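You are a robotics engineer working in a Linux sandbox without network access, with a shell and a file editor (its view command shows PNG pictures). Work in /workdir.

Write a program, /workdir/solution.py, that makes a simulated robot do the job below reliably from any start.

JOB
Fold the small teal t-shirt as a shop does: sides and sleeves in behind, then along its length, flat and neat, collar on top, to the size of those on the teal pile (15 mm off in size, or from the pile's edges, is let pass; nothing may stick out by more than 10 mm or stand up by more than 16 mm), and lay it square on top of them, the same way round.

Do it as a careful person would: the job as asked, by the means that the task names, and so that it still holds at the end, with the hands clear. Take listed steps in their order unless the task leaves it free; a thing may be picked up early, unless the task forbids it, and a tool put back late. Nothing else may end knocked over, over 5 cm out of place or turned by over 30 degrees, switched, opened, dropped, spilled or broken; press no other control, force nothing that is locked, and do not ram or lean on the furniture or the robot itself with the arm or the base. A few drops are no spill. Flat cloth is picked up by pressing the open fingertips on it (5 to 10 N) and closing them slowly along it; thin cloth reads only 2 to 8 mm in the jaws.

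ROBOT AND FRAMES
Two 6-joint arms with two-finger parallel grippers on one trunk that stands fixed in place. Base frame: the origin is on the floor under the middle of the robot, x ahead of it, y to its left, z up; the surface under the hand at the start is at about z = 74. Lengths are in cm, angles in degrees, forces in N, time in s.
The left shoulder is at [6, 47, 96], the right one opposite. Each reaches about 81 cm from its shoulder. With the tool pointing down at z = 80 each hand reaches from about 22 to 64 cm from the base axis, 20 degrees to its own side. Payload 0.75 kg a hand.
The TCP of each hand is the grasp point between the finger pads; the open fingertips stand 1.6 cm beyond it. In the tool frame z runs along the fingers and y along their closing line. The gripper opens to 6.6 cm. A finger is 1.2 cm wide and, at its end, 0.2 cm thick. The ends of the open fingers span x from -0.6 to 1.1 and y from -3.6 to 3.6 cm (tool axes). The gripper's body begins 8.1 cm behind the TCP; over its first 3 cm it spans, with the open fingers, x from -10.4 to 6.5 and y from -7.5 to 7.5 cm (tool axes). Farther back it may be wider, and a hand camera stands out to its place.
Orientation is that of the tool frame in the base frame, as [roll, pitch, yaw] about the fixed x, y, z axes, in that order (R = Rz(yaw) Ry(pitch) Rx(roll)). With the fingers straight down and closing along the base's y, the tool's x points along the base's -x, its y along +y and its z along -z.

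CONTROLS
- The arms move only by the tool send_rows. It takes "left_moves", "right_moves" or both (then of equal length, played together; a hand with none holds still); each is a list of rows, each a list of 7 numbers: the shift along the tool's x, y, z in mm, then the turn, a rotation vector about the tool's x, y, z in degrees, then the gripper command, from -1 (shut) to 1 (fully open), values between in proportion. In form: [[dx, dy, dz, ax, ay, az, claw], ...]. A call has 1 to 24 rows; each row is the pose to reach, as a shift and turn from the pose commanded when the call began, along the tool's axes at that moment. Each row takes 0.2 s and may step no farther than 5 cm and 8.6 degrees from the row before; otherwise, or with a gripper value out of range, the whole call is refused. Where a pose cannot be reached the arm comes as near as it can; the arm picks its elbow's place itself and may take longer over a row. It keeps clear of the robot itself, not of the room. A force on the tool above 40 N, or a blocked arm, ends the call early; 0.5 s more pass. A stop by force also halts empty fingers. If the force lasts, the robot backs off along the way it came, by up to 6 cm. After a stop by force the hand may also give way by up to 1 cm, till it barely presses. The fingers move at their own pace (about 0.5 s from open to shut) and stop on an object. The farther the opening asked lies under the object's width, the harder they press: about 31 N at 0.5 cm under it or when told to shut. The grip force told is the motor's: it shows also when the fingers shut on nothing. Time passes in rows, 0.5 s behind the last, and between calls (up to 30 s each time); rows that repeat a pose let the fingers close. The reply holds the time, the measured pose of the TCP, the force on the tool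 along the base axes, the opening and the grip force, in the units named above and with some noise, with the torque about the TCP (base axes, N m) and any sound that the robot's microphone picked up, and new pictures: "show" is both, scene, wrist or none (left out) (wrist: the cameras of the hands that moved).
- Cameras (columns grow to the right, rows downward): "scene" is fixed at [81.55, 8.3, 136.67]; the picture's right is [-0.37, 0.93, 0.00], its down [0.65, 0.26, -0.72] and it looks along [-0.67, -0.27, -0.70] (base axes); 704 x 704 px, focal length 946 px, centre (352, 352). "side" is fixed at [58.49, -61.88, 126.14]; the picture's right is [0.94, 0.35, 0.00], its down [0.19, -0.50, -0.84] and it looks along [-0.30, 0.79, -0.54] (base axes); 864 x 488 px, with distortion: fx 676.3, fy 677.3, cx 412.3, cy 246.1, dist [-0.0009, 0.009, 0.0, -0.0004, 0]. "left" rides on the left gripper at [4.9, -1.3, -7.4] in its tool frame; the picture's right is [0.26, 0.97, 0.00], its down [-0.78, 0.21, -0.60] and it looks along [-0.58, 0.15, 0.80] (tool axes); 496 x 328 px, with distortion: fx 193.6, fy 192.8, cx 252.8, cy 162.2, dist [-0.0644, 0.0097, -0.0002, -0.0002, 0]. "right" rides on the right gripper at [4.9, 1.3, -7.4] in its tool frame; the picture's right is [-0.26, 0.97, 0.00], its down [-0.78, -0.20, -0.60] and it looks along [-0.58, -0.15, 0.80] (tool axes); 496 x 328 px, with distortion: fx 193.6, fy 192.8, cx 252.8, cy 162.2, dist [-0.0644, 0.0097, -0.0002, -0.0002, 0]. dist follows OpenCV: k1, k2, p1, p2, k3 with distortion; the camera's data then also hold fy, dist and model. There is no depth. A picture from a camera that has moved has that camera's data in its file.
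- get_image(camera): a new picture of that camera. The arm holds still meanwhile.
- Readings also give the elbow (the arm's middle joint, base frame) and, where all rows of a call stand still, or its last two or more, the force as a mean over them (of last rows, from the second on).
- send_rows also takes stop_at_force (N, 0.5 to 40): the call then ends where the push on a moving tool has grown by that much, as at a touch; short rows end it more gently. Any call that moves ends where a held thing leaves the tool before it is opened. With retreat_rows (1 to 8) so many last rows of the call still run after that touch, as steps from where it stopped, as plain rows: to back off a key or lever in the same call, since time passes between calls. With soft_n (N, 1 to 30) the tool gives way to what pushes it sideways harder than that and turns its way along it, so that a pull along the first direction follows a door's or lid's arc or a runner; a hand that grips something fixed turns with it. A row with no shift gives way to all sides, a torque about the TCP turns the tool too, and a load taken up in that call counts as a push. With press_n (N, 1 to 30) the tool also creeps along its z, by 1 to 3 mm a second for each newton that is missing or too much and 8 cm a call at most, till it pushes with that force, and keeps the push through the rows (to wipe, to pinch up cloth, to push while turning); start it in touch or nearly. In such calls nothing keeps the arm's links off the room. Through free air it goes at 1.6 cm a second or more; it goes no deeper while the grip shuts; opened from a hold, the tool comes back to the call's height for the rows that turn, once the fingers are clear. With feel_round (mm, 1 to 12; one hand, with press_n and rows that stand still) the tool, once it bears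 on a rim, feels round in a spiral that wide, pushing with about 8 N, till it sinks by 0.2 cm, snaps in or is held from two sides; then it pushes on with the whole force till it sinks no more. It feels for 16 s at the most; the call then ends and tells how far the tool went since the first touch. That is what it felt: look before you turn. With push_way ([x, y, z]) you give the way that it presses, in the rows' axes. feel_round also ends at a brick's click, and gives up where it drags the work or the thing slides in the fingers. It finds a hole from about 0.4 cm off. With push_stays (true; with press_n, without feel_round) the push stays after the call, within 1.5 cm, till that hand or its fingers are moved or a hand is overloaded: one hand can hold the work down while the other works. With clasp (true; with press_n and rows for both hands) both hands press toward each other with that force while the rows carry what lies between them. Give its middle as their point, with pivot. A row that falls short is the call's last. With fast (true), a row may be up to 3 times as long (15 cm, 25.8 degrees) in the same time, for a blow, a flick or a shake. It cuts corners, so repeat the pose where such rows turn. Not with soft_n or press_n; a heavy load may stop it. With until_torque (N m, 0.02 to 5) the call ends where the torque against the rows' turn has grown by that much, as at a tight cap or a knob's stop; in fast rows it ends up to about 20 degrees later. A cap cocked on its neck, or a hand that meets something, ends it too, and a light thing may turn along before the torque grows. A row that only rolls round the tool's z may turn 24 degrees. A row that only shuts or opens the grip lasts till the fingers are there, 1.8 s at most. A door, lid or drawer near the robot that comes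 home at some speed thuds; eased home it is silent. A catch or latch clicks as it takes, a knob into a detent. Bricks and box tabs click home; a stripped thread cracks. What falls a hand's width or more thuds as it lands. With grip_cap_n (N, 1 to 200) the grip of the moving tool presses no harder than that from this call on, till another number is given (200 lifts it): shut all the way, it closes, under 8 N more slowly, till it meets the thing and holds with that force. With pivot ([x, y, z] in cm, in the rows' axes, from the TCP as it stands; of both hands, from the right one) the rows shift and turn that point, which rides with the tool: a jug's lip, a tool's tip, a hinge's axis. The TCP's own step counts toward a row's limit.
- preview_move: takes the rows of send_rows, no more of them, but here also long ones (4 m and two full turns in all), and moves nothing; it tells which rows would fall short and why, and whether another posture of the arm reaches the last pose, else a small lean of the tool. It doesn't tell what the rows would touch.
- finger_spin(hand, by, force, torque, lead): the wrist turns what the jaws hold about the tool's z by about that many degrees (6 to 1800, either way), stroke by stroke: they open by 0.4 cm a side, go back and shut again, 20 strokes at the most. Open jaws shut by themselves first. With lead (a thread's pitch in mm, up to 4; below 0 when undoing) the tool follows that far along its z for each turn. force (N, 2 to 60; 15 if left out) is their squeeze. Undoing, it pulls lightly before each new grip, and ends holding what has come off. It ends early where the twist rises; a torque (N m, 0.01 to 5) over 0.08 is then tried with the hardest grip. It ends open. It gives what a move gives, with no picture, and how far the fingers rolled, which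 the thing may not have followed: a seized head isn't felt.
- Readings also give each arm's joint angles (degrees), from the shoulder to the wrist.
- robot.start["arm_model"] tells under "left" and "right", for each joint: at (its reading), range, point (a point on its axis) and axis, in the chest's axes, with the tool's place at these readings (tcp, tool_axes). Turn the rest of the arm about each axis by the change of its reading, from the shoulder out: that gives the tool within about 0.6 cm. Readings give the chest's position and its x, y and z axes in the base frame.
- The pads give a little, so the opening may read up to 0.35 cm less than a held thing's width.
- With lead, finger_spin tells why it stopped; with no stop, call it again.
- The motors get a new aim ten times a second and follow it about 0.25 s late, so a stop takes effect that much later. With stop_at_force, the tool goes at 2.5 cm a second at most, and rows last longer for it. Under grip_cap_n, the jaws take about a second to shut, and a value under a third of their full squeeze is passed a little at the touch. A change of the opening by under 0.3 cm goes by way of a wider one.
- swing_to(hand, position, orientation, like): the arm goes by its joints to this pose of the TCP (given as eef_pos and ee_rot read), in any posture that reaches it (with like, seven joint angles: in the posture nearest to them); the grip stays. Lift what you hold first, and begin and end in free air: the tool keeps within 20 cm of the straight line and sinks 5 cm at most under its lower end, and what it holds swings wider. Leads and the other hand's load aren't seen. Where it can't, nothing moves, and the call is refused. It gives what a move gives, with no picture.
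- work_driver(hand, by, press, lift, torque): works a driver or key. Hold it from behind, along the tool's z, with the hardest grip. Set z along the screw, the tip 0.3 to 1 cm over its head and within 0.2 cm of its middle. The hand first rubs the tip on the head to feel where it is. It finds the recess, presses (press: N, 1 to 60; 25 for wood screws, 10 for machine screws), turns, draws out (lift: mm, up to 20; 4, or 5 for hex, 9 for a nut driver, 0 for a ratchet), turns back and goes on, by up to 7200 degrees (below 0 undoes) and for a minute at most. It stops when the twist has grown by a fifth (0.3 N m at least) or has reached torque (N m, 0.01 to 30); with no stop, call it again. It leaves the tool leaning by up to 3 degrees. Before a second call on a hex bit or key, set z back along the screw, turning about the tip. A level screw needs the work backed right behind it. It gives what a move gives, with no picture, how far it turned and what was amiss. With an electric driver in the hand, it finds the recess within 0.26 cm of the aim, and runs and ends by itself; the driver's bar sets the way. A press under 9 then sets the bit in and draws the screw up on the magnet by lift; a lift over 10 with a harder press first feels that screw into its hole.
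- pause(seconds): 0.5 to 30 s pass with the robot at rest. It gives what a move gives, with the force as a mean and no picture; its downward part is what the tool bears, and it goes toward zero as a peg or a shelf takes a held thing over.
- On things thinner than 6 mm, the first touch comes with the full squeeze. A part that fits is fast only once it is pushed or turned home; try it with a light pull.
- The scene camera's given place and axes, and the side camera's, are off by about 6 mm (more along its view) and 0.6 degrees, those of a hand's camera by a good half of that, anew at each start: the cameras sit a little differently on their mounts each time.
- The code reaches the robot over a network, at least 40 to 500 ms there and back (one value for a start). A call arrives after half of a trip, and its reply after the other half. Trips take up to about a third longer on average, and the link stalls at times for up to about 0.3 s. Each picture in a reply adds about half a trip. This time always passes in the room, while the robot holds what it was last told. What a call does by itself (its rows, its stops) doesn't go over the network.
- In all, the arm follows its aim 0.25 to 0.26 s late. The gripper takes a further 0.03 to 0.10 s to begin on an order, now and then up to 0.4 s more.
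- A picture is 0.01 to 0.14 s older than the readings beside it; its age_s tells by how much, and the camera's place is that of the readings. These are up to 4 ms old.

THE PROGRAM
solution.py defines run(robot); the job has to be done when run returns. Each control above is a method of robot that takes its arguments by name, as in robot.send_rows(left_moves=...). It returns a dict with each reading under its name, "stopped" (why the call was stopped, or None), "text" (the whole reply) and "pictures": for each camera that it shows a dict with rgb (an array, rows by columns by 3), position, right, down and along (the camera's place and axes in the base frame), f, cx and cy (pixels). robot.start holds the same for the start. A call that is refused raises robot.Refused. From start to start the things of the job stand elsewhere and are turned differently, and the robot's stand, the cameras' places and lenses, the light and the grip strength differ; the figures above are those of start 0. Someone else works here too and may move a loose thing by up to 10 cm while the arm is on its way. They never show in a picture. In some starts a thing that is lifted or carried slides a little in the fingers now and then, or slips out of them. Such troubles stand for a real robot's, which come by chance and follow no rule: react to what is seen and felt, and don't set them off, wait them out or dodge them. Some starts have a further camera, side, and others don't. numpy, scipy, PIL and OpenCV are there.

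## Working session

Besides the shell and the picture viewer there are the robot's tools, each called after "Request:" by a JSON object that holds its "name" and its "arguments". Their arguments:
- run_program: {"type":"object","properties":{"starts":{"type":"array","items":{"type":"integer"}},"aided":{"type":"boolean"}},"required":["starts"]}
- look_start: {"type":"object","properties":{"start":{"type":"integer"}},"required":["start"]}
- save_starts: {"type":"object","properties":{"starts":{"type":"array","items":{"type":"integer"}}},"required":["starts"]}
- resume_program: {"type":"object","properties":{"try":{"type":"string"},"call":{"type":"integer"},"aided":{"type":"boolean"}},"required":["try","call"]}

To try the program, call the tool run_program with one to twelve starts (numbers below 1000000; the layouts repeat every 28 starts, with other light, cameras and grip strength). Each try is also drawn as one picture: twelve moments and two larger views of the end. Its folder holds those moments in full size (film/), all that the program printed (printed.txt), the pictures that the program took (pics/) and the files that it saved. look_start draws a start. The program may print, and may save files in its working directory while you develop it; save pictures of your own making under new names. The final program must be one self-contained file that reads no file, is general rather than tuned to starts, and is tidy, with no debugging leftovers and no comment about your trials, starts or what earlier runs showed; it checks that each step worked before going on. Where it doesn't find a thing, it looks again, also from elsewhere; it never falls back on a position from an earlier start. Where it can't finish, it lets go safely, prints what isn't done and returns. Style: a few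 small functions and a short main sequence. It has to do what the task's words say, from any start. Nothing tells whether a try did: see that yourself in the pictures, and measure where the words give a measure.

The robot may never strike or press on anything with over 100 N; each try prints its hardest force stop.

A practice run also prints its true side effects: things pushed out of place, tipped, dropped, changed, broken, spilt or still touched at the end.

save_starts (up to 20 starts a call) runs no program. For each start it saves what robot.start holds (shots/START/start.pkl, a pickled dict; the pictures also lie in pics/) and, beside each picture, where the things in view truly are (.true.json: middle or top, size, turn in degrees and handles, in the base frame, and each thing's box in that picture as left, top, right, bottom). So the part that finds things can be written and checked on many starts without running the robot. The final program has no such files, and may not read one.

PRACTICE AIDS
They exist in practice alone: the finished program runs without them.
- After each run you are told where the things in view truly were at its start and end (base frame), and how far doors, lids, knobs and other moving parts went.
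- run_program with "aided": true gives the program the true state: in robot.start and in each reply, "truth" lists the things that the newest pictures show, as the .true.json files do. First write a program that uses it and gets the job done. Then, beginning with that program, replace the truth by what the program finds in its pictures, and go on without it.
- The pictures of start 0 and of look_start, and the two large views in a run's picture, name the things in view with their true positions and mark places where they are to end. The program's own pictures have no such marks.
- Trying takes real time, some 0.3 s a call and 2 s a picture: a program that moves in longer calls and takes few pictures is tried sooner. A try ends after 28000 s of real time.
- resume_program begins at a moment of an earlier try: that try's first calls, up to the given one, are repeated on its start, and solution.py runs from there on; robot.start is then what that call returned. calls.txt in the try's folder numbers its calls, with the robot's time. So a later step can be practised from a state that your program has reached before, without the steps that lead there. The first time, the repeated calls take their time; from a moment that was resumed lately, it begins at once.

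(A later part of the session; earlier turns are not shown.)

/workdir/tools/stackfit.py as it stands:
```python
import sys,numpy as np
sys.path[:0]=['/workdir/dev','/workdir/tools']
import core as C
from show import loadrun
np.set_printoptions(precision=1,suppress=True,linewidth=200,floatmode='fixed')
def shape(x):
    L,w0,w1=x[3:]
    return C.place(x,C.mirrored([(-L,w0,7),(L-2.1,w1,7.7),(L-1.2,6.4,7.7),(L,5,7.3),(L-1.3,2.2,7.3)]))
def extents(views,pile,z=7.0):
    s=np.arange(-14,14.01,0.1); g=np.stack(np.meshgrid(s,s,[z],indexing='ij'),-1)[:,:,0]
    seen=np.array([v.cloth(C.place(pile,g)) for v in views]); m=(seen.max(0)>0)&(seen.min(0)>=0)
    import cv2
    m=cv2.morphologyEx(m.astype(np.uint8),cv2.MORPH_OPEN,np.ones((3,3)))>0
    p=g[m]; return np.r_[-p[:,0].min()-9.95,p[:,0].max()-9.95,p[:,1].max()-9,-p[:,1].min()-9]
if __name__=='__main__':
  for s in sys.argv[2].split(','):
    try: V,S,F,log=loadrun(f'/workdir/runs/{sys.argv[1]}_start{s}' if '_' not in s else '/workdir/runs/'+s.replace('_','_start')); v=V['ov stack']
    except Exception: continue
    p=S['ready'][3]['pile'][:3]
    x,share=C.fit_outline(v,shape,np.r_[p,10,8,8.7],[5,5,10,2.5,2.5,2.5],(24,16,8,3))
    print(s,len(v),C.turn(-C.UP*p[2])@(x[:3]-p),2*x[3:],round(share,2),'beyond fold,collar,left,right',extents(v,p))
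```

Request:
{"name": "run_program", "arguments": {"starts": [1032,1033,1034,1035,1036,1037,1038,1039,1040,1041,1042,1043]}}

```text
start 1032: the program ran to its end; ended at 489 s after 232 calls; force stops 0; side effects: none; picture: runs/042_start1032/film.png
truly, at the start (base frame, cm): small teal t-shirt middle [47.1, -8.6, 74.2], its own corners (two of the hem, then the upper outer ends) [[27.4, -24.7, 74.2], [25.8, 5.4, 74.2], [56.0, 14.9, 74.3], [58.3, -31.1, 74.3]], the middle of its top edge [65.1, -7.7, 74.2], 100% lying open; folded teal t-shirt middle [43.6, -45.5, 79.1], turned -107.0 degrees; folded teal t-shirt middle [42.8, -45.4, 77.0], turned -106.0 degrees; folded teal t-shirt middle [43.2, -46.1, 75.0], turned -108.0 degrees
truly, at the end (base frame, cm): small teal t-shirt middle [41.9, -45.3, 81.2], its own corners (two of the hem, then the upper outer ends) [[50.5, -45.0, 80.7], [48.1, -51.8, 81.3], [46.8, -43.2, 81.6], [43.5, -49.8, 82.1]], the middle of its top edge [51.7, -47.2, 80.3], 28% lying open; folded teal t-shirt middle [42.8, -45.6, 79.1], turned -109.0 degrees; folded teal t-shirt middle [42.1, -45.4, 77.0], turned -108.0 degrees; folded teal t-shirt middle [42.3, -45.5, 75.0], turned -109.0 degrees

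start 1033: the program ran to its end; ended at 453 s after 252 calls; force stops 0; side effects: none; picture: runs/042_start1033/film.png
truly, at the start (base frame, cm): small teal t-shirt middle [49.9, -12.0, 74.2], its own corners (two of the hem, then the upper outer ends) [[29.9, -27.8, 74.2], [28.9, 2.4, 74.3], [59.2, 11.4, 74.3], [60.8, -34.6, 74.3]], the middle of its top edge [67.9, -11.4, 74.2], 100% lying open; folded teal t-shirt middle [50.4, -49.1, 79.1], turned -78.0 degrees; folded teal t-shirt middle [49.8, -48.8, 77.0], turned -77.0 degrees; folded teal t-shirt middle [50.6, -49.3, 75.0], turned -79.0 degrees
truly, at the end (base frame, cm): small teal t-shirt middle [50.4, -48.5, 81.1], its own corners (two of the hem, then the upper outer ends) [[58.0, -40.7, 80.4], [59.8, -53.7, 80.5], [54.1, -43.3, 81.0], [55.3, -50.6, 81.0]], the middle of its top edge [60.0, -45.6, 80.3], 30% lying open; folded teal t-shirt middle [50.9, -48.1, 79.1], turned -78.0 degrees; folded teal t-shirt middle [50.3, -47.8, 77.0], turned -76.0 degrees; folded teal t-shirt middle [50.7, -47.6, 75.0], turned -76.0 degrees
Not done: matching the pile; the shirt is 20.8 by 20.2 cm, a corner 0.2 cm off.

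start 1034: the program ran to its end; ended at 467 s after 248 calls; force stops 0; side effects: none; picture: runs/042_start1034/film.png
truly, at the start (base frame, cm): small teal t-shirt middle [44.9, -2.0, 74.2], its own corners (two of the hem, then the upper outer ends) [[24.9, -17.8, 74.2], [23.9, 12.4, 74.3], [54.2, 21.4, 74.3], [55.8, -24.6, 74.3]], the middle of its top edge [62.9, -1.4, 74.2], 100% lying open; folded teal t-shirt middle [36.0, -37.2, 79.1], turned -73.0 degrees; folded teal t-shirt middle [35.4, -37.0, 77.0], turned -72.0 degrees; folded teal t-shirt middle [36.2, -37.3, 75.0], turned -75.0 degrees
truly, at the end (base frame, cm): small teal t-shirt middle [35.5, -36.5, 81.1], its own corners (two of the hem, then the upper outer ends) [[41.4, -29.1, 80.8], [45.1, -39.0, 80.3], [38.1, -31.1, 81.2], [39.5, -39.0, 81.3]], the middle of its top edge [45.1, -33.0, 80.3], 29% lying open; folded teal t-shirt middle [36.3, -36.1, 79.1], turned -76.0 degrees; folded teal t-shirt middle [35.7, -35.8, 77.0], turned -74.0 degrees; folded teal t-shirt middle [36.1, -35.9, 75.0], turned -74.0 degrees

start 1035: the program ran to its end; ended at 459 s after 242 calls; force stops 0; side effects: none; picture: runs/042_start1035/film.png
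truly, at the start (base frame, cm): small teal t-shirt middle [39.9, -12.0, 74.2], its own corners (two of the hem, then the upper outer ends) [[19.9, -27.8, 74.2], [18.9, 2.4, 74.3], [49.2, 11.4, 74.3], [50.8, -34.6, 74.3]], the middle of its top edge [57.9, -11.4, 74.2], 100% lying open; folded teal t-shirt middle [32.7, -47.5, 79.1], turned -72.0 degrees; folded teal t-shirt middle [32.0, -47.3, 77.0], turned -71.0 degrees; folded teal t-shirt middle [32.8, -47.6, 75.0], turned -74.0 degrees
truly, at the end (base frame, cm): small teal t-shirt middle [32.5, -48.3, 81.4], its own corners (two of the hem, then the upper outer ends) [[40.5, -44.0, 81.0], [41.3, -49.0, 80.6], [33.6, -42.6, 81.0], [36.6, -52.1, 82.5]], the middle of its top edge [42.1, -45.1, 80.4], 26% lying open; folded teal t-shirt middle [33.5, -47.8, 79.1], turned -74.0 degrees; folded teal t-shirt middle [32.9, -47.5, 77.0], turned -73.0 degrees; folded teal t-shirt middle [33.4, -47.6, 75.0], turned -75.0 degrees

start 1036: the program ran to its end; ended at 443 s after 232 calls; force stops 0; side effects: none; picture: runs/042_start1036/film.png
truly, at the start (base frame, cm): small teal t-shirt middle [49.9, -12.0, 74.2], its own corners (two of the hem, then the upper outer ends) [[29.9, -27.8, 74.2], [28.9, 2.4, 74.3], [59.2, 11.4, 74.3], [60.8, -34.6, 74.3]], the middle of its top edge [67.9, -11.4, 74.2], 100% lying open; folded teal t-shirt middle [43.7, -49.2, 79.1], turned -101.0 degrees; folded teal t-shirt middle [43.0, -49.2, 77.0], turned -100.0 degrees; folded teal t-shirt middle [43.5, -49.8, 75.0], turned -102.0 degrees
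truly, at the end (base frame, cm): small teal t-shirt middle [42.1, -49.2, 81.2], its own corners (two of the hem, then the upper outer ends) [[51.0, -46.4, 80.8], [50.4, -56.8, 80.4], [47.7, -48.3, 80.6], [42.9, -52.2, 81.4]], the middle of its top edge [51.9, -51.3, 80.3], 29% lying open; folded teal t-shirt middle [43.5, -49.4, 79.1], turned -104.0 degrees; folded teal t-shirt middle [42.9, -49.2, 77.0], turned -103.0 degrees; folded teal t-shirt middle [43.1, -49.2, 75.0], turned -103.0 degrees

start 1037: the program ran to its end; ended at 203 s after 124 calls; force stops 0; side effects: none; picture: runs/042_start1037/film.png
truly, at the start (base frame, cm): small teal t-shirt middle [42.5, -3.0, 74.2], its own corners (two of the hem, then the upper outer ends) [[22.7, -18.9, 74.2], [21.3, 11.2, 74.3], [51.6, 20.5, 74.3], [53.6, -25.5, 74.3]], the middle of its top edge [60.5, -2.2, 74.2], 100% lying open; folded teal t-shirt middle [34.5, -43.9, 79.1], turned -87.0 degrees; folded teal t-shirt middle [33.9, -43.7, 77.0], turned -86.0 degrees; folded teal t-shirt middle [34.6, -44.4, 75.0], turned -89.0 degrees
truly, at the end (base frame, cm): small teal t-shirt middle [51.8, 2.9, 75.3], its own corners (two of the hem, then the upper outer ends) [[50.2, 1.4, 77.1], [51.4, 3.8, 77.0], [58.4, 0.9, 76.3], [55.8, 5.3, 76.1]], the middle of its top edge [64.8, 5.6, 75.1], 34% lying open; folded teal t-shirt middle [34.5, -43.9, 79.1], turned -87.0 degrees; folded teal t-shirt middle [33.9, -43.7, 77.0], turned -86.0 degrees; folded teal t-shirt middle [34.6, -44.4, 75.0], turned -89.0 degrees
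Not done: folding the shirt and laying it on the pile; the right hand cannot reach [66.  0. 78.].

start 1038: the program ran to its end; ended at 620 s after 275 calls; force stops 0; side effects: none; picture: runs/042_start1038/film.png
truly, at the start (base frame, cm): small teal t-shirt middle [44.9, -7.0, 74.2], its own corners (two of the hem, then the upper outer ends) [[24.9, -22.8, 74.2], [23.9, 7.4, 74.3], [54.2, 16.4, 74.3], [55.8, -29.6, 74.3]], the middle of its top edge [62.9, -6.4, 74.2], 100% lying open; folded teal t-shirt middle [33.1, -36.4, 79.1], turned -89.0 degrees; folded teal t-shirt middle [32.6, -36.3, 77.0], turned -88.0 degrees; folded teal t-shirt middle [33.2, -36.9, 75.0], turned -91.0 degrees
truly, at the end (base frame, cm): small teal t-shirt middle [32.1, -36.5, 81.1], its own corners (two of the hem, then the upper outer ends) [[40.6, -32.7, 80.9], [40.4, -42.3, 81.2], [37.3, -33.6, 81.2], [34.7, -41.0, 81.4]], the middle of its top edge [42.2, -36.3, 80.3], 28% lying open; folded teal t-shirt middle [33.5, -36.1, 79.1], turned -93.0 degrees; folded teal t-shirt middle [33.0, -36.0, 77.0], turned -92.0 degrees; folded teal t-shirt middle [33.2, -36.4, 75.0], turned -93.0 degrees

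start 1039: the program ran to its end; ended at 466 s after 255 calls; force stops 0; side effects: none; picture: runs/042_start1039/film.png
truly, at the start (base frame, cm): small teal t-shirt middle [44.9, -2.0, 74.2], its own corners (two of the hem, then the upper outer ends) [[24.9, -17.8, 74.2], [23.9, 12.4, 74.3], [54.2, 21.4, 74.3], [55.8, -24.6, 74.3]], the middle of its top edge [62.9, -1.4, 74.2], 100% lying open; folded teal t-shirt middle [35.8, -37.5, 79.1], turned -80.0 degrees; folded teal t-shirt middle [35.2, -37.3, 77.0], turned -79.0 degrees; folded teal t-shirt middle [35.9, -37.7, 75.0], turned -81.0 degrees
truly, at the end (base frame, cm): small teal t-shirt middle [35.3, -37.8, 81.2], its own corners (two of the hem, then the upper outer ends) [[42.5, -32.2, 80.7], [43.7, -42.7, 80.5], [40.0, -33.3, 81.3], [39.6, -41.5, 81.5]], the middle of its top edge [44.9, -35.9, 80.2], 28% lying open; folded teal t-shirt middle [35.3, -37.8, 79.1], turned -84.0 degrees; folded teal t-shirt middle [34.7, -37.5, 77.0], turned -83.0 degrees; folded teal t-shirt middle [35.1, -37.6, 75.0], turned -83.0 degrees

start 1040: the program ran to its end; ended at 467 s after 253 calls; force stops 0; side effects: none; picture: runs/042_start1040/film.png
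truly, at the start (base frame, cm): small teal t-shirt middle [41.0, 2.0, 74.2], its own corners (two of the hem, then the upper outer ends) [[20.6, -13.2, 74.2], [20.4, 16.9, 74.3], [50.9, 25.1, 74.3], [51.2, -20.9, 74.3]], the middle of its top edge [59.0, 2.1, 74.2], 100% lying open; folded teal t-shirt middle [33.9, -37.0, 79.1], turned -102.0 degrees; folded teal t-shirt middle [33.2, -36.9, 77.0], turned -101.0 degrees; folded teal t-shirt middle [33.6, -37.5, 75.0], turned -104.0 degrees
truly, at the end (base frame, cm): small teal t-shirt middle [32.5, -37.1, 81.2], its own corners (two of the hem, then the upper outer ends) [[41.0, -35.8, 81.0], [40.4, -46.5, 80.7], [38.3, -35.1, 81.9], [34.4, -41.8, 81.5]], the middle of its top edge [41.6, -38.2, 80.3], 28% lying open; folded teal t-shirt middle [33.8, -37.1, 79.1], turned -104.0 degrees; folded teal t-shirt middle [33.1, -37.0, 77.0], turned -103.0 degrees; folded teal t-shirt middle [33.5, -37.2, 75.0], turned -105.0 degrees

start 1041: the program ran to its end; ended at 503 s after 245 calls; force stops 0; side effects: none; picture: runs/042_start1041/film.png
truly, at the start (base frame, cm): small teal t-shirt middle [44.9, 3.0, 74.2], its own corners (two of the hem, then the upper outer ends) [[24.9, -12.8, 74.2], [23.9, 17.4, 74.3], [54.2, 26.4, 74.3], [55.8, -19.6, 74.3]], the middle of its top edge [62.9, 3.6, 74.2], 100% lying open; folded teal t-shirt middle [44.8, -35.6, 79.1], turned -100.0 degrees; folded teal t-shirt middle [44.1, -35.5, 77.0], turned -99.0 degrees; folded teal t-shirt middle [44.6, -36.1, 75.0], turned -101.0 degrees
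truly, at the end (base frame, cm): small teal t-shirt middle [42.9, -35.9, 81.3], its own corners (two of the hem, then the upper outer ends) [[52.7, -33.9, 80.9], [51.6, -41.0, 80.6], [47.8, -31.9, 81.0], [44.4, -42.1, 81.4]], the middle of its top edge [52.1, -37.7, 80.6], 27% lying open; folded teal t-shirt middle [44.1, -35.9, 79.1], turned -102.0 degrees; folded teal t-shirt middle [43.4, -35.7, 77.0], turned -101.0 degrees; folded teal t-shirt middle [43.7, -36.0, 75.0], turned -102.0 degrees

start 1042: the program ran to its end; ended at 459 s after 231 calls; force stops 0; side effects: none; picture: runs/042_start1042/film.png
truly, at the start (base frame, cm): small teal t-shirt middle [40.3, -1.3, 74.2], its own corners (two of the hem, then the upper outer ends) [[18.9, -15.1, 74.2], [20.7, 15.0, 74.2], [51.8, 21.0, 74.3], [49.0, -24.9, 74.3]], the middle of its top edge [58.3, -2.4, 74.2], 100% lying open; folded teal t-shirt middle [31.0, -42.5, 79.1], turned -91.0 degrees; folded teal t-shirt middle [30.5, -42.5, 77.0], turned -89.0 degrees; folded teal t-shirt middle [31.1, -43.1, 75.0], turned -92.0 degrees
truly, at the end (base frame, cm): small teal t-shirt middle [31.5, -42.4, 81.1], its own corners (two of the hem, then the upper outer ends) [[40.4, -39.0, 80.9], [39.7, -48.8, 80.8], [35.5, -38.0, 81.0], [34.5, -45.4, 82.0]], the middle of its top edge [41.4, -41.9, 80.7], 29% lying open; folded teal t-shirt middle [32.0, -42.4, 79.1], turned -92.0 degrees; folded teal t-shirt middle [31.5, -42.3, 77.0], turned -91.0 degrees; folded teal t-shirt middle [31.9, -42.3, 75.0], turned -91.0 degrees

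start 1043: the program ran to its end; ended at 549 s after 272 calls; force stops 0; side effects: none; picture: runs/042_start1043/film.png
truly, at the start (base frame, cm): small teal t-shirt middle [44.9, -7.0, 74.2], its own corners (two of the hem, then the upper outer ends) [[24.9, -22.8, 74.2], [23.9, 7.4, 74.3], [54.2, 16.4, 74.3], [55.8, -29.6, 74.3]], the middle of its top edge [62.9, -6.4, 74.2], 100% lying open; folded teal t-shirt middle [40.0, -40.5, 79.1], turned -106.0 degrees; folded teal t-shirt middle [39.2, -40.4, 77.0], turned -105.0 degrees; folded teal t-shirt middle [39.6, -41.1, 75.0], turned -108.0 degrees
truly, at the end (base frame, cm): small teal t-shirt middle [39.2, -41.5, 81.2], its own corners (two of the hem, then the upper outer ends) [[47.7, -39.8, 80.8], [45.1, -49.6, 80.6], [45.8, -40.7, 81.2], [41.7, -46.6, 81.4]], the middle of its top edge [49.0, -44.7, 80.2], 29% lying open; folded teal t-shirt middle [40.0, -41.0, 79.1], turned -108.0 degrees; folded teal t-shirt middle [39.1, -40.9, 77.0], turned -106.0 degrees; folded teal t-shirt middle [39.4, -41.2, 75.0], turned -108.0 degrees
```

Request:
{"name": "save_starts", "arguments": {"starts": [1032,1033,1034,1035,1036,1037,1038,1039,1040,1041,1042,1043]}}

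```text
shots/1032: start.pkl, pics/000_scene.true.json, pics/000_right.true.json, pics/000_left.true.json, pics/000_side.true.json
shots/1033: start.pkl, pics/000_scene.true.json, pics/000_right.true.json, pics/000_left.true.json, pics/000_side.true.json
shots/1034: start.pkl, pics/000_scene.true.json, pics/000_right.true.json, pics/000_left.true.json, pics/000_side.true.json
shots/1035: start.pkl, pics/000_scene.true.json, pics/000_right.true.json, pics/000_left.true.json, pics/000_side.true.json
shots/1036: start.pkl, pics/000_scene.true.json, pics/000_right.true.json, pics/000_left.true.json, pics/000_side.true.json
shots/1037: start.pkl, pics/000_scene.true.json, pics/000_right.true.json, pics/000_left.true.json, pics/000_side.true.json
shots/1038: start.pkl, pics/000_scene.true.json, pics/000_right.true.json, pics/000_left.true.json, pics/000_side.true.json
shots/1039: start.pkl, pics/000_scene.true.json, pics/000_right.true.json, pics/000_left.true.json, pics/000_side.true.json
shots/1040: start.pkl, pics/000_scene.true.json, pics/000_right.true.json, pics/000_left.true.json, pics/000_side.true.json
shots/1041: start.pkl, pics/000_scene.true.json, pics/000_right.true.json, pics/000_left.true.json, pics/000_side.true.json
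shots/1042: start.pkl, pics/000_scene.true.json, pics/000_right.true.json, pics/000_left.true.json, pics/000_side.true.json
shots/1043: start.pkl, pics/000_scene.true.json, pics/000_right.true.json, pics/000_left.true.json, pics/000_side.true.json
```

```bash
cd /workdir; (timeout 570 python tools/judge.py 042 1032,1033,1034,1035,1036,1038,1039,1040,1041,1042,1043 > tmp/j.txt &  timeout 570 python tools/stages.py 042 1032,1033,1034,1035,1036,1037,1038,1039,1040,1041,1042,1043; wait); cat tmp/j.txt; tail -32 runs/042_start1037/calls.txt | tr '\n' ';'; ls runs/042_start1037/pics | grep png | tail -8
```

```text
1032 [26.6 -1.0  0.3  7.2  7.7] 0.91 [26.1  0.1 -0.9  7.9  8.1  7.6  8.8] 1.00 [57.2  0.2 -0.5  9.8  8.2  8.7] 0.91
1033 [26.2 -0.9 -0.2  8.2  8.0] 0.90 [25.9 -0.4 -0.4  8.5  8.1  7.9  8.5] 0.98 [56.6 -0.6 -0.4  9.5  8.3  8.4] 0.86
1034 [27.4 -0.2 -0.4  7.5  8.6] 0.90 [27.1  0.4 -0.7  7.7  8.7  8.2  8.6] 1.00 [57.9 -0.1 -0.4  9.6  8.3  8.7] 0.93
1035 [26.7 -0.3 -0.1  7.8  8.4] 0.89 [26.4  0.3 -0.4  8.0  8.7  7.8  8.3] 0.99 [57.3  0.1 -3.5  9.6  8.1  8.7] 0.88
1036 [26.0 -0.3 -0.3  8.1  8.4] 0.93 [25.6  1.6 -2.6  9.2  8.7  7.1  8.2] 0.93 [56.6 -0.3 -4.3  9.7  8.3  8.9] 0.93
1037 [28.2 -1.8  9.0  7.3  7.8] 0.73 [27.5 -2.4 11.2  6.8  8.8  7.7  9.3] 0.89
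1038 [26.6 -1.0  0.1  7.5  7.6] 0.91 [26.2  0.4 -1.6  8.1  8.1  7.7  9.0] 0.99 [56.7 -0.1 -1.6  9.5  8.3  9.0] 0.84
1039 [27.0 -2.3  4.0  7.2  8.2] 0.94 [26.4 -0.8  2.4  8.1  8.3  7.3  8.8] 1.00 [ 57.5   0.6   4.5   9.6   8.2   8.4] 0.89
1040 [26.6 -0.5  0.6  7.9  7.9] 0.90 [26.1 -0.1  0.4  7.7  7.9  8.6  8.7] 0.97 [ 57.3   0.4   0.8   9.7   8.3   8.6] 0.94
1041 [27.0  0.6 -1.2  7.9  7.8] 0.88 [26.6  1.4 -2.1  7.8  8.3  7.4  8.2] 0.97 [57.8  0.2 -3.4  9.9  8.1  8.4] 0.93
1042 [26.6 -1.5  1.7  7.4  8.3] 0.95 [26.0 -0.6  1.0  7.7  8.5  7.9  8.3] 1.00 [57.6  0.2 -1.6  9.8  8.2  8.5] 0.91
1043 [25.8 -1.2  0.7  7.8  8.0] 0.88 [25.3 -0.1 -0.0  8.7  8.4  7.2  8.9] 0.94 [56.2 -0.0 -3.0  9.8  8.3  9.1] 0.84
1032 4 fit [-0.3  0.2  3.9] [ 20.7  16.3  18.2] share 0.83 off 1.2 beyond fold,collar,left,right [ 0.7 -0.1  0.5 -0.7] length,width [ 20.5  17.8]
1033 8 fit [ 0.0 -0.1 -0.4] [ 20.8  16.0  20.2] share 0.87 off 0.2 beyond fold,collar,left,right [ 0.4  0.3  0.6  1.0] length,width [ 20.6  19.6]
1034 4 fit [-0.2  0.3  6.6] [ 20.6  16.2  18.8] share 0.86 off 1.8 beyond fold,collar,left,right [ 0.9  0.4  0.9 -0.2] length,width [ 21.2  18.7]
1034 4 fit [-0.2 -0.1  2.7] [ 20.4  16.3  18.3] share 0.88 off 0.8 beyond fold,collar,left,right [ 0.6  0.2  0.2 -0.1] length,width [ 20.7  18.1]
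1035 4 fit [-0.3  0.2  1.9] [ 20.0  16.5  16.7] share 0.91 off 0.7 beyond fold,collar,left,right [ 0.6 -0.4 -0.2 -0.7] length,width [ 20.1  17.1]
1036 4 fit [-0.6 -0.0  2.7] [ 20.4  16.2  19.3] share 0.83 off 1.1 beyond fold,collar,left,right [ 1.3 -0.3  0.5  0.1] length,width [ 20.9  18.6]
1038 8 fit [-0.9 -0.5 -2.7] [ 20.3  16.2  19.3] share 0.89 off 1.6 beyond fold,collar,left,right [ 0.9 -1.1 -0.7  1.0] length,width [ 19.7  18.3]
1038 8 fit [-0.6 -0.3 -0.5] [ 20.4  16.4  18.6] share 0.90 off 0.7 beyond fold,collar,left,right [ 0.7 -0.7 -0.4  0.5] length,width [ 19.9  18.1]
1039 4 fit [ 0.4  0.5  7.4] [ 20.4  16.2  19.0] share 0.88 off 2.3 beyond fold,collar,left,right [ 0.2  0.8  1.4 -0.7] length,width [ 20.9  18.7]
1039 4 fit [ 0.4 -0.0  2.0] [ 20.4  16.4  18.8] share 0.86 off 0.7 beyond fold,collar,left,right [-0.1  0.2  0.3  0.1] length,width [ 20.0  18.4]
1040 8 fit [-0.6 -0.2  0.1] [ 20.0  15.9  18.8] share 0.88 off 0.6 beyond fold,collar,left,right [ 0.9 -0.9 -0.0  0.4] length,width [ 19.9  18.4]
1041 4 fit [-0.5  0.0 -0.0] [ 19.8  15.6  17.4] share 0.95 off 0.5 beyond fold,collar,left,right [ 0.8 -0.8 -0.2 -0.3] length,width [ 19.9  17.5]
1042 4 fit [ 0.2  0.1 -1.7] [ 20.4  15.8  19.5] share 0.84 off 0.6 beyond fold,collar,left,right [-0.0  0.3  0.3  0.6] length,width [ 20.2  18.9]
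1043 4 fit [-0.1 -0.8 -6.0] [ 20.9  16.2  19.3] share 0.90 off 2.0 beyond fold,collar,left,right [ 0.7  0.1 -0.8  1.7] length,width [ 20.7  18.9]
1043 8 fit [ 0.1 -0.3 -2.0] [ 20.8  15.7  19.4] share 0.93 off 0.8 beyond fold,collar,left,right [ 0.2  0.2 -0.3  1.0] length,width [ 20.3  18.7]
93 142.4 s send_rows;94 145.2 s send_rows;95 147.4 s send_rows;96 149.7 s send_rows;97 151.5 s send_rows;98 154.9 s send_rows;99 155.1 s get_image;100 155.2 s get_image;101 157.4 s send_rows;102 157.5 s get_image;103 157.7 s get_image;104 162.6 s send_rows;105 166.7 s send_rows;106 168.7 s send_rows;107 170.1 s send_rows;108 171.9 s send_rows;109 174.0 s send_rows;110 175.4 s send_rows;111 178.0 s send_rows;112 179.1 s send_rows;113 179.2 s get_image;114 181.1 s send_rows;115 182.9 s send_rows;116 185.7 s send_rows;117 186.7 s send_rows;118 186.8 s get_image;119 188.7 s send_rows;120 190.5 s send_rows;121 193.3 s send_rows;122 197.1 s send_rows;123 200.4 s send_rows;124 203.4 s send_rows;105_left.png
111_right.png
122_left.png
123_right.png
125_left.png
126_right.png
138_left.png
144_right.png
```

View /workdir/tmp/j_042.png

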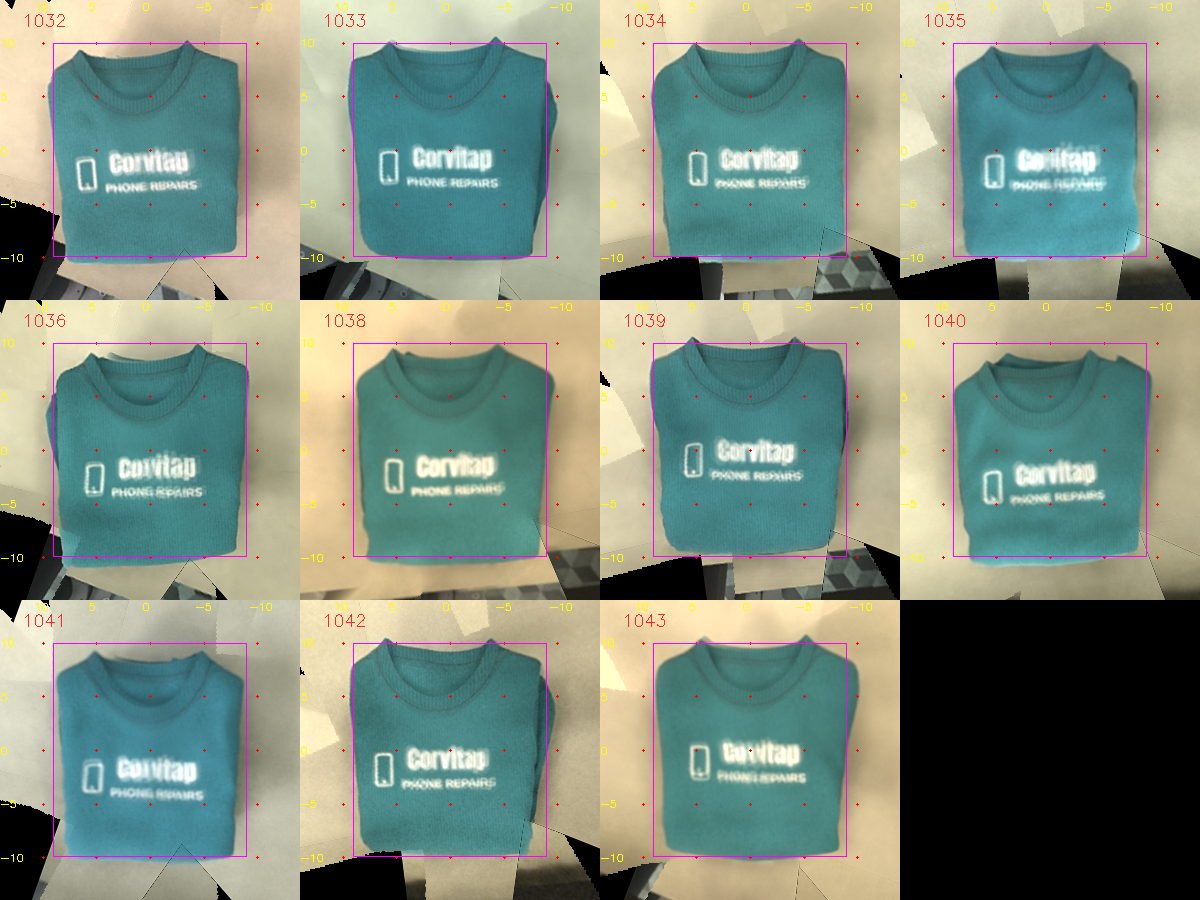

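View /workdir/runs/042_start1037/film.png

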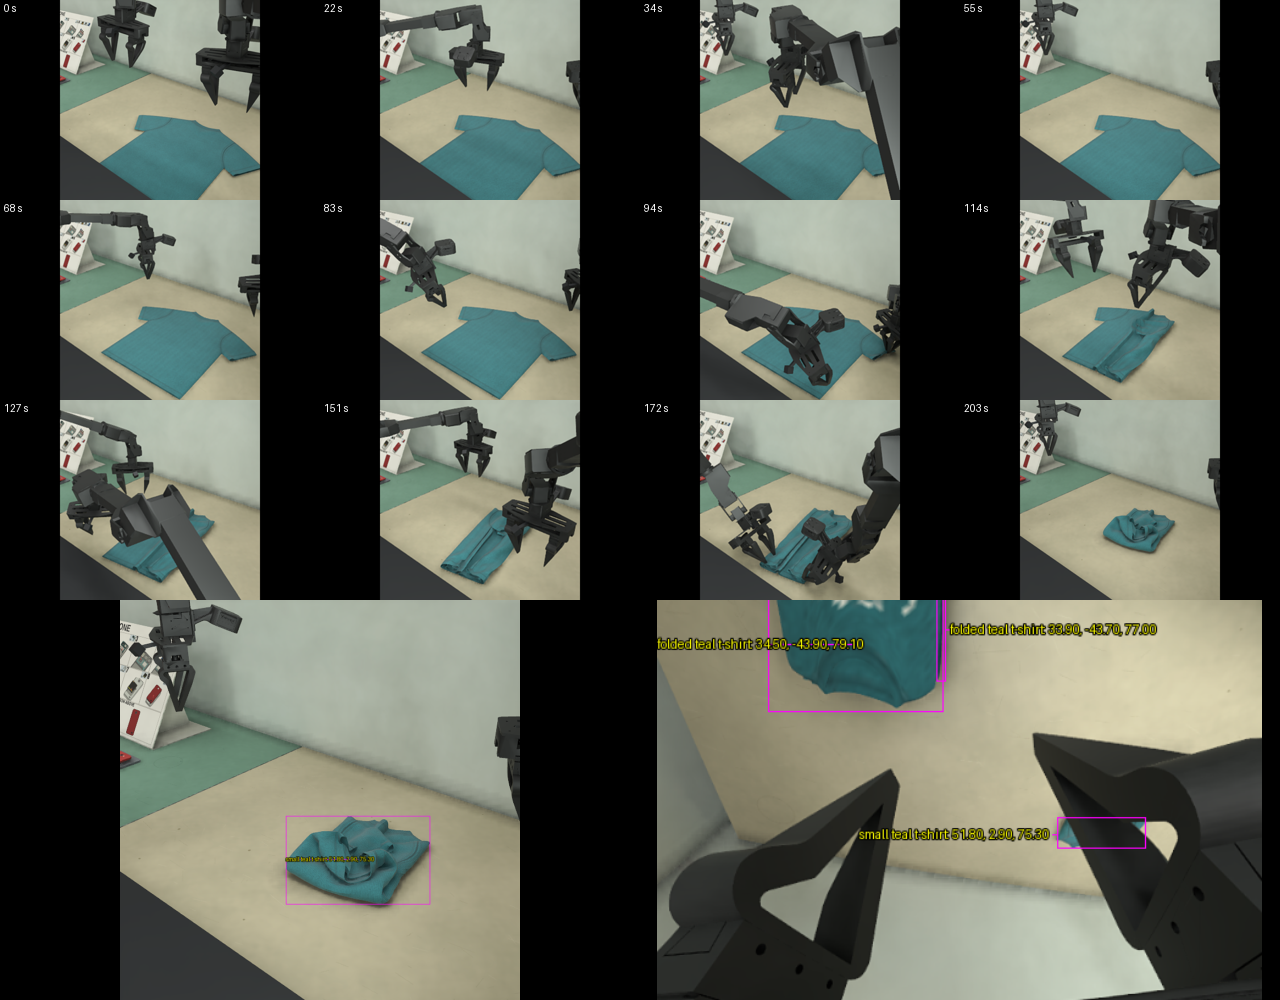

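```bash
cd /workdir && ls dev dev/old tools && wc -l solution.py dev/core.py dev/steps.py && cmp solution.py dev/old/final_042.py && echo same
```

```text
dev:
core.py
harness.py
old
r1.py
r2.py
steps.py
v17.py
v18.py
v20.py
v21.py
v22.py
v23.py
v24.py
v25.py
v26.py
v34.py
v39.py
v40.py

dev/old:
core.py
core20.py
core21.py
core_023.py
core_025.py
e1.py
e10.py
e11.py
e2.py
e3.py
e4.py
e5.py
e6.py
e7.py
e8.py
e9.py
final_025.py
final_039.py
final_042.py
harness.py
lib0.py
side.py
steps.py
steps18.py
steps20.py
steps21.py
steps22.py
steps_023.py
steps_024.py
steps_025.py
steps_pre035.py

tools:
aimtrack.py
along.py
body.py
build.py
cal1.py
cal2.py
cal3.py
cal4.py
cal5.py
collar.py
corners.py
creep.py
cuff.py
cuff3.py
cuffs2.py
dry.py
final.py
fit0.py
flare.py
gaps.py
geo.py
hem.py
jm.py
judge.py
lagq.py
mont.py
nudges.py
off1.py
ov.py
pats.py
pile0.py
pile1.py
pinches.py
rel.py
res.py
room.py
shoves.py
show.py
skew.py
stackfit.py
stages.py
stiff.py
t1.py
tops.py
tops2.py
turned.py
views.py
widths.py
  961 solution.py
  423 dev/core.py
  561 dev/steps.py
 1945 total
same
```

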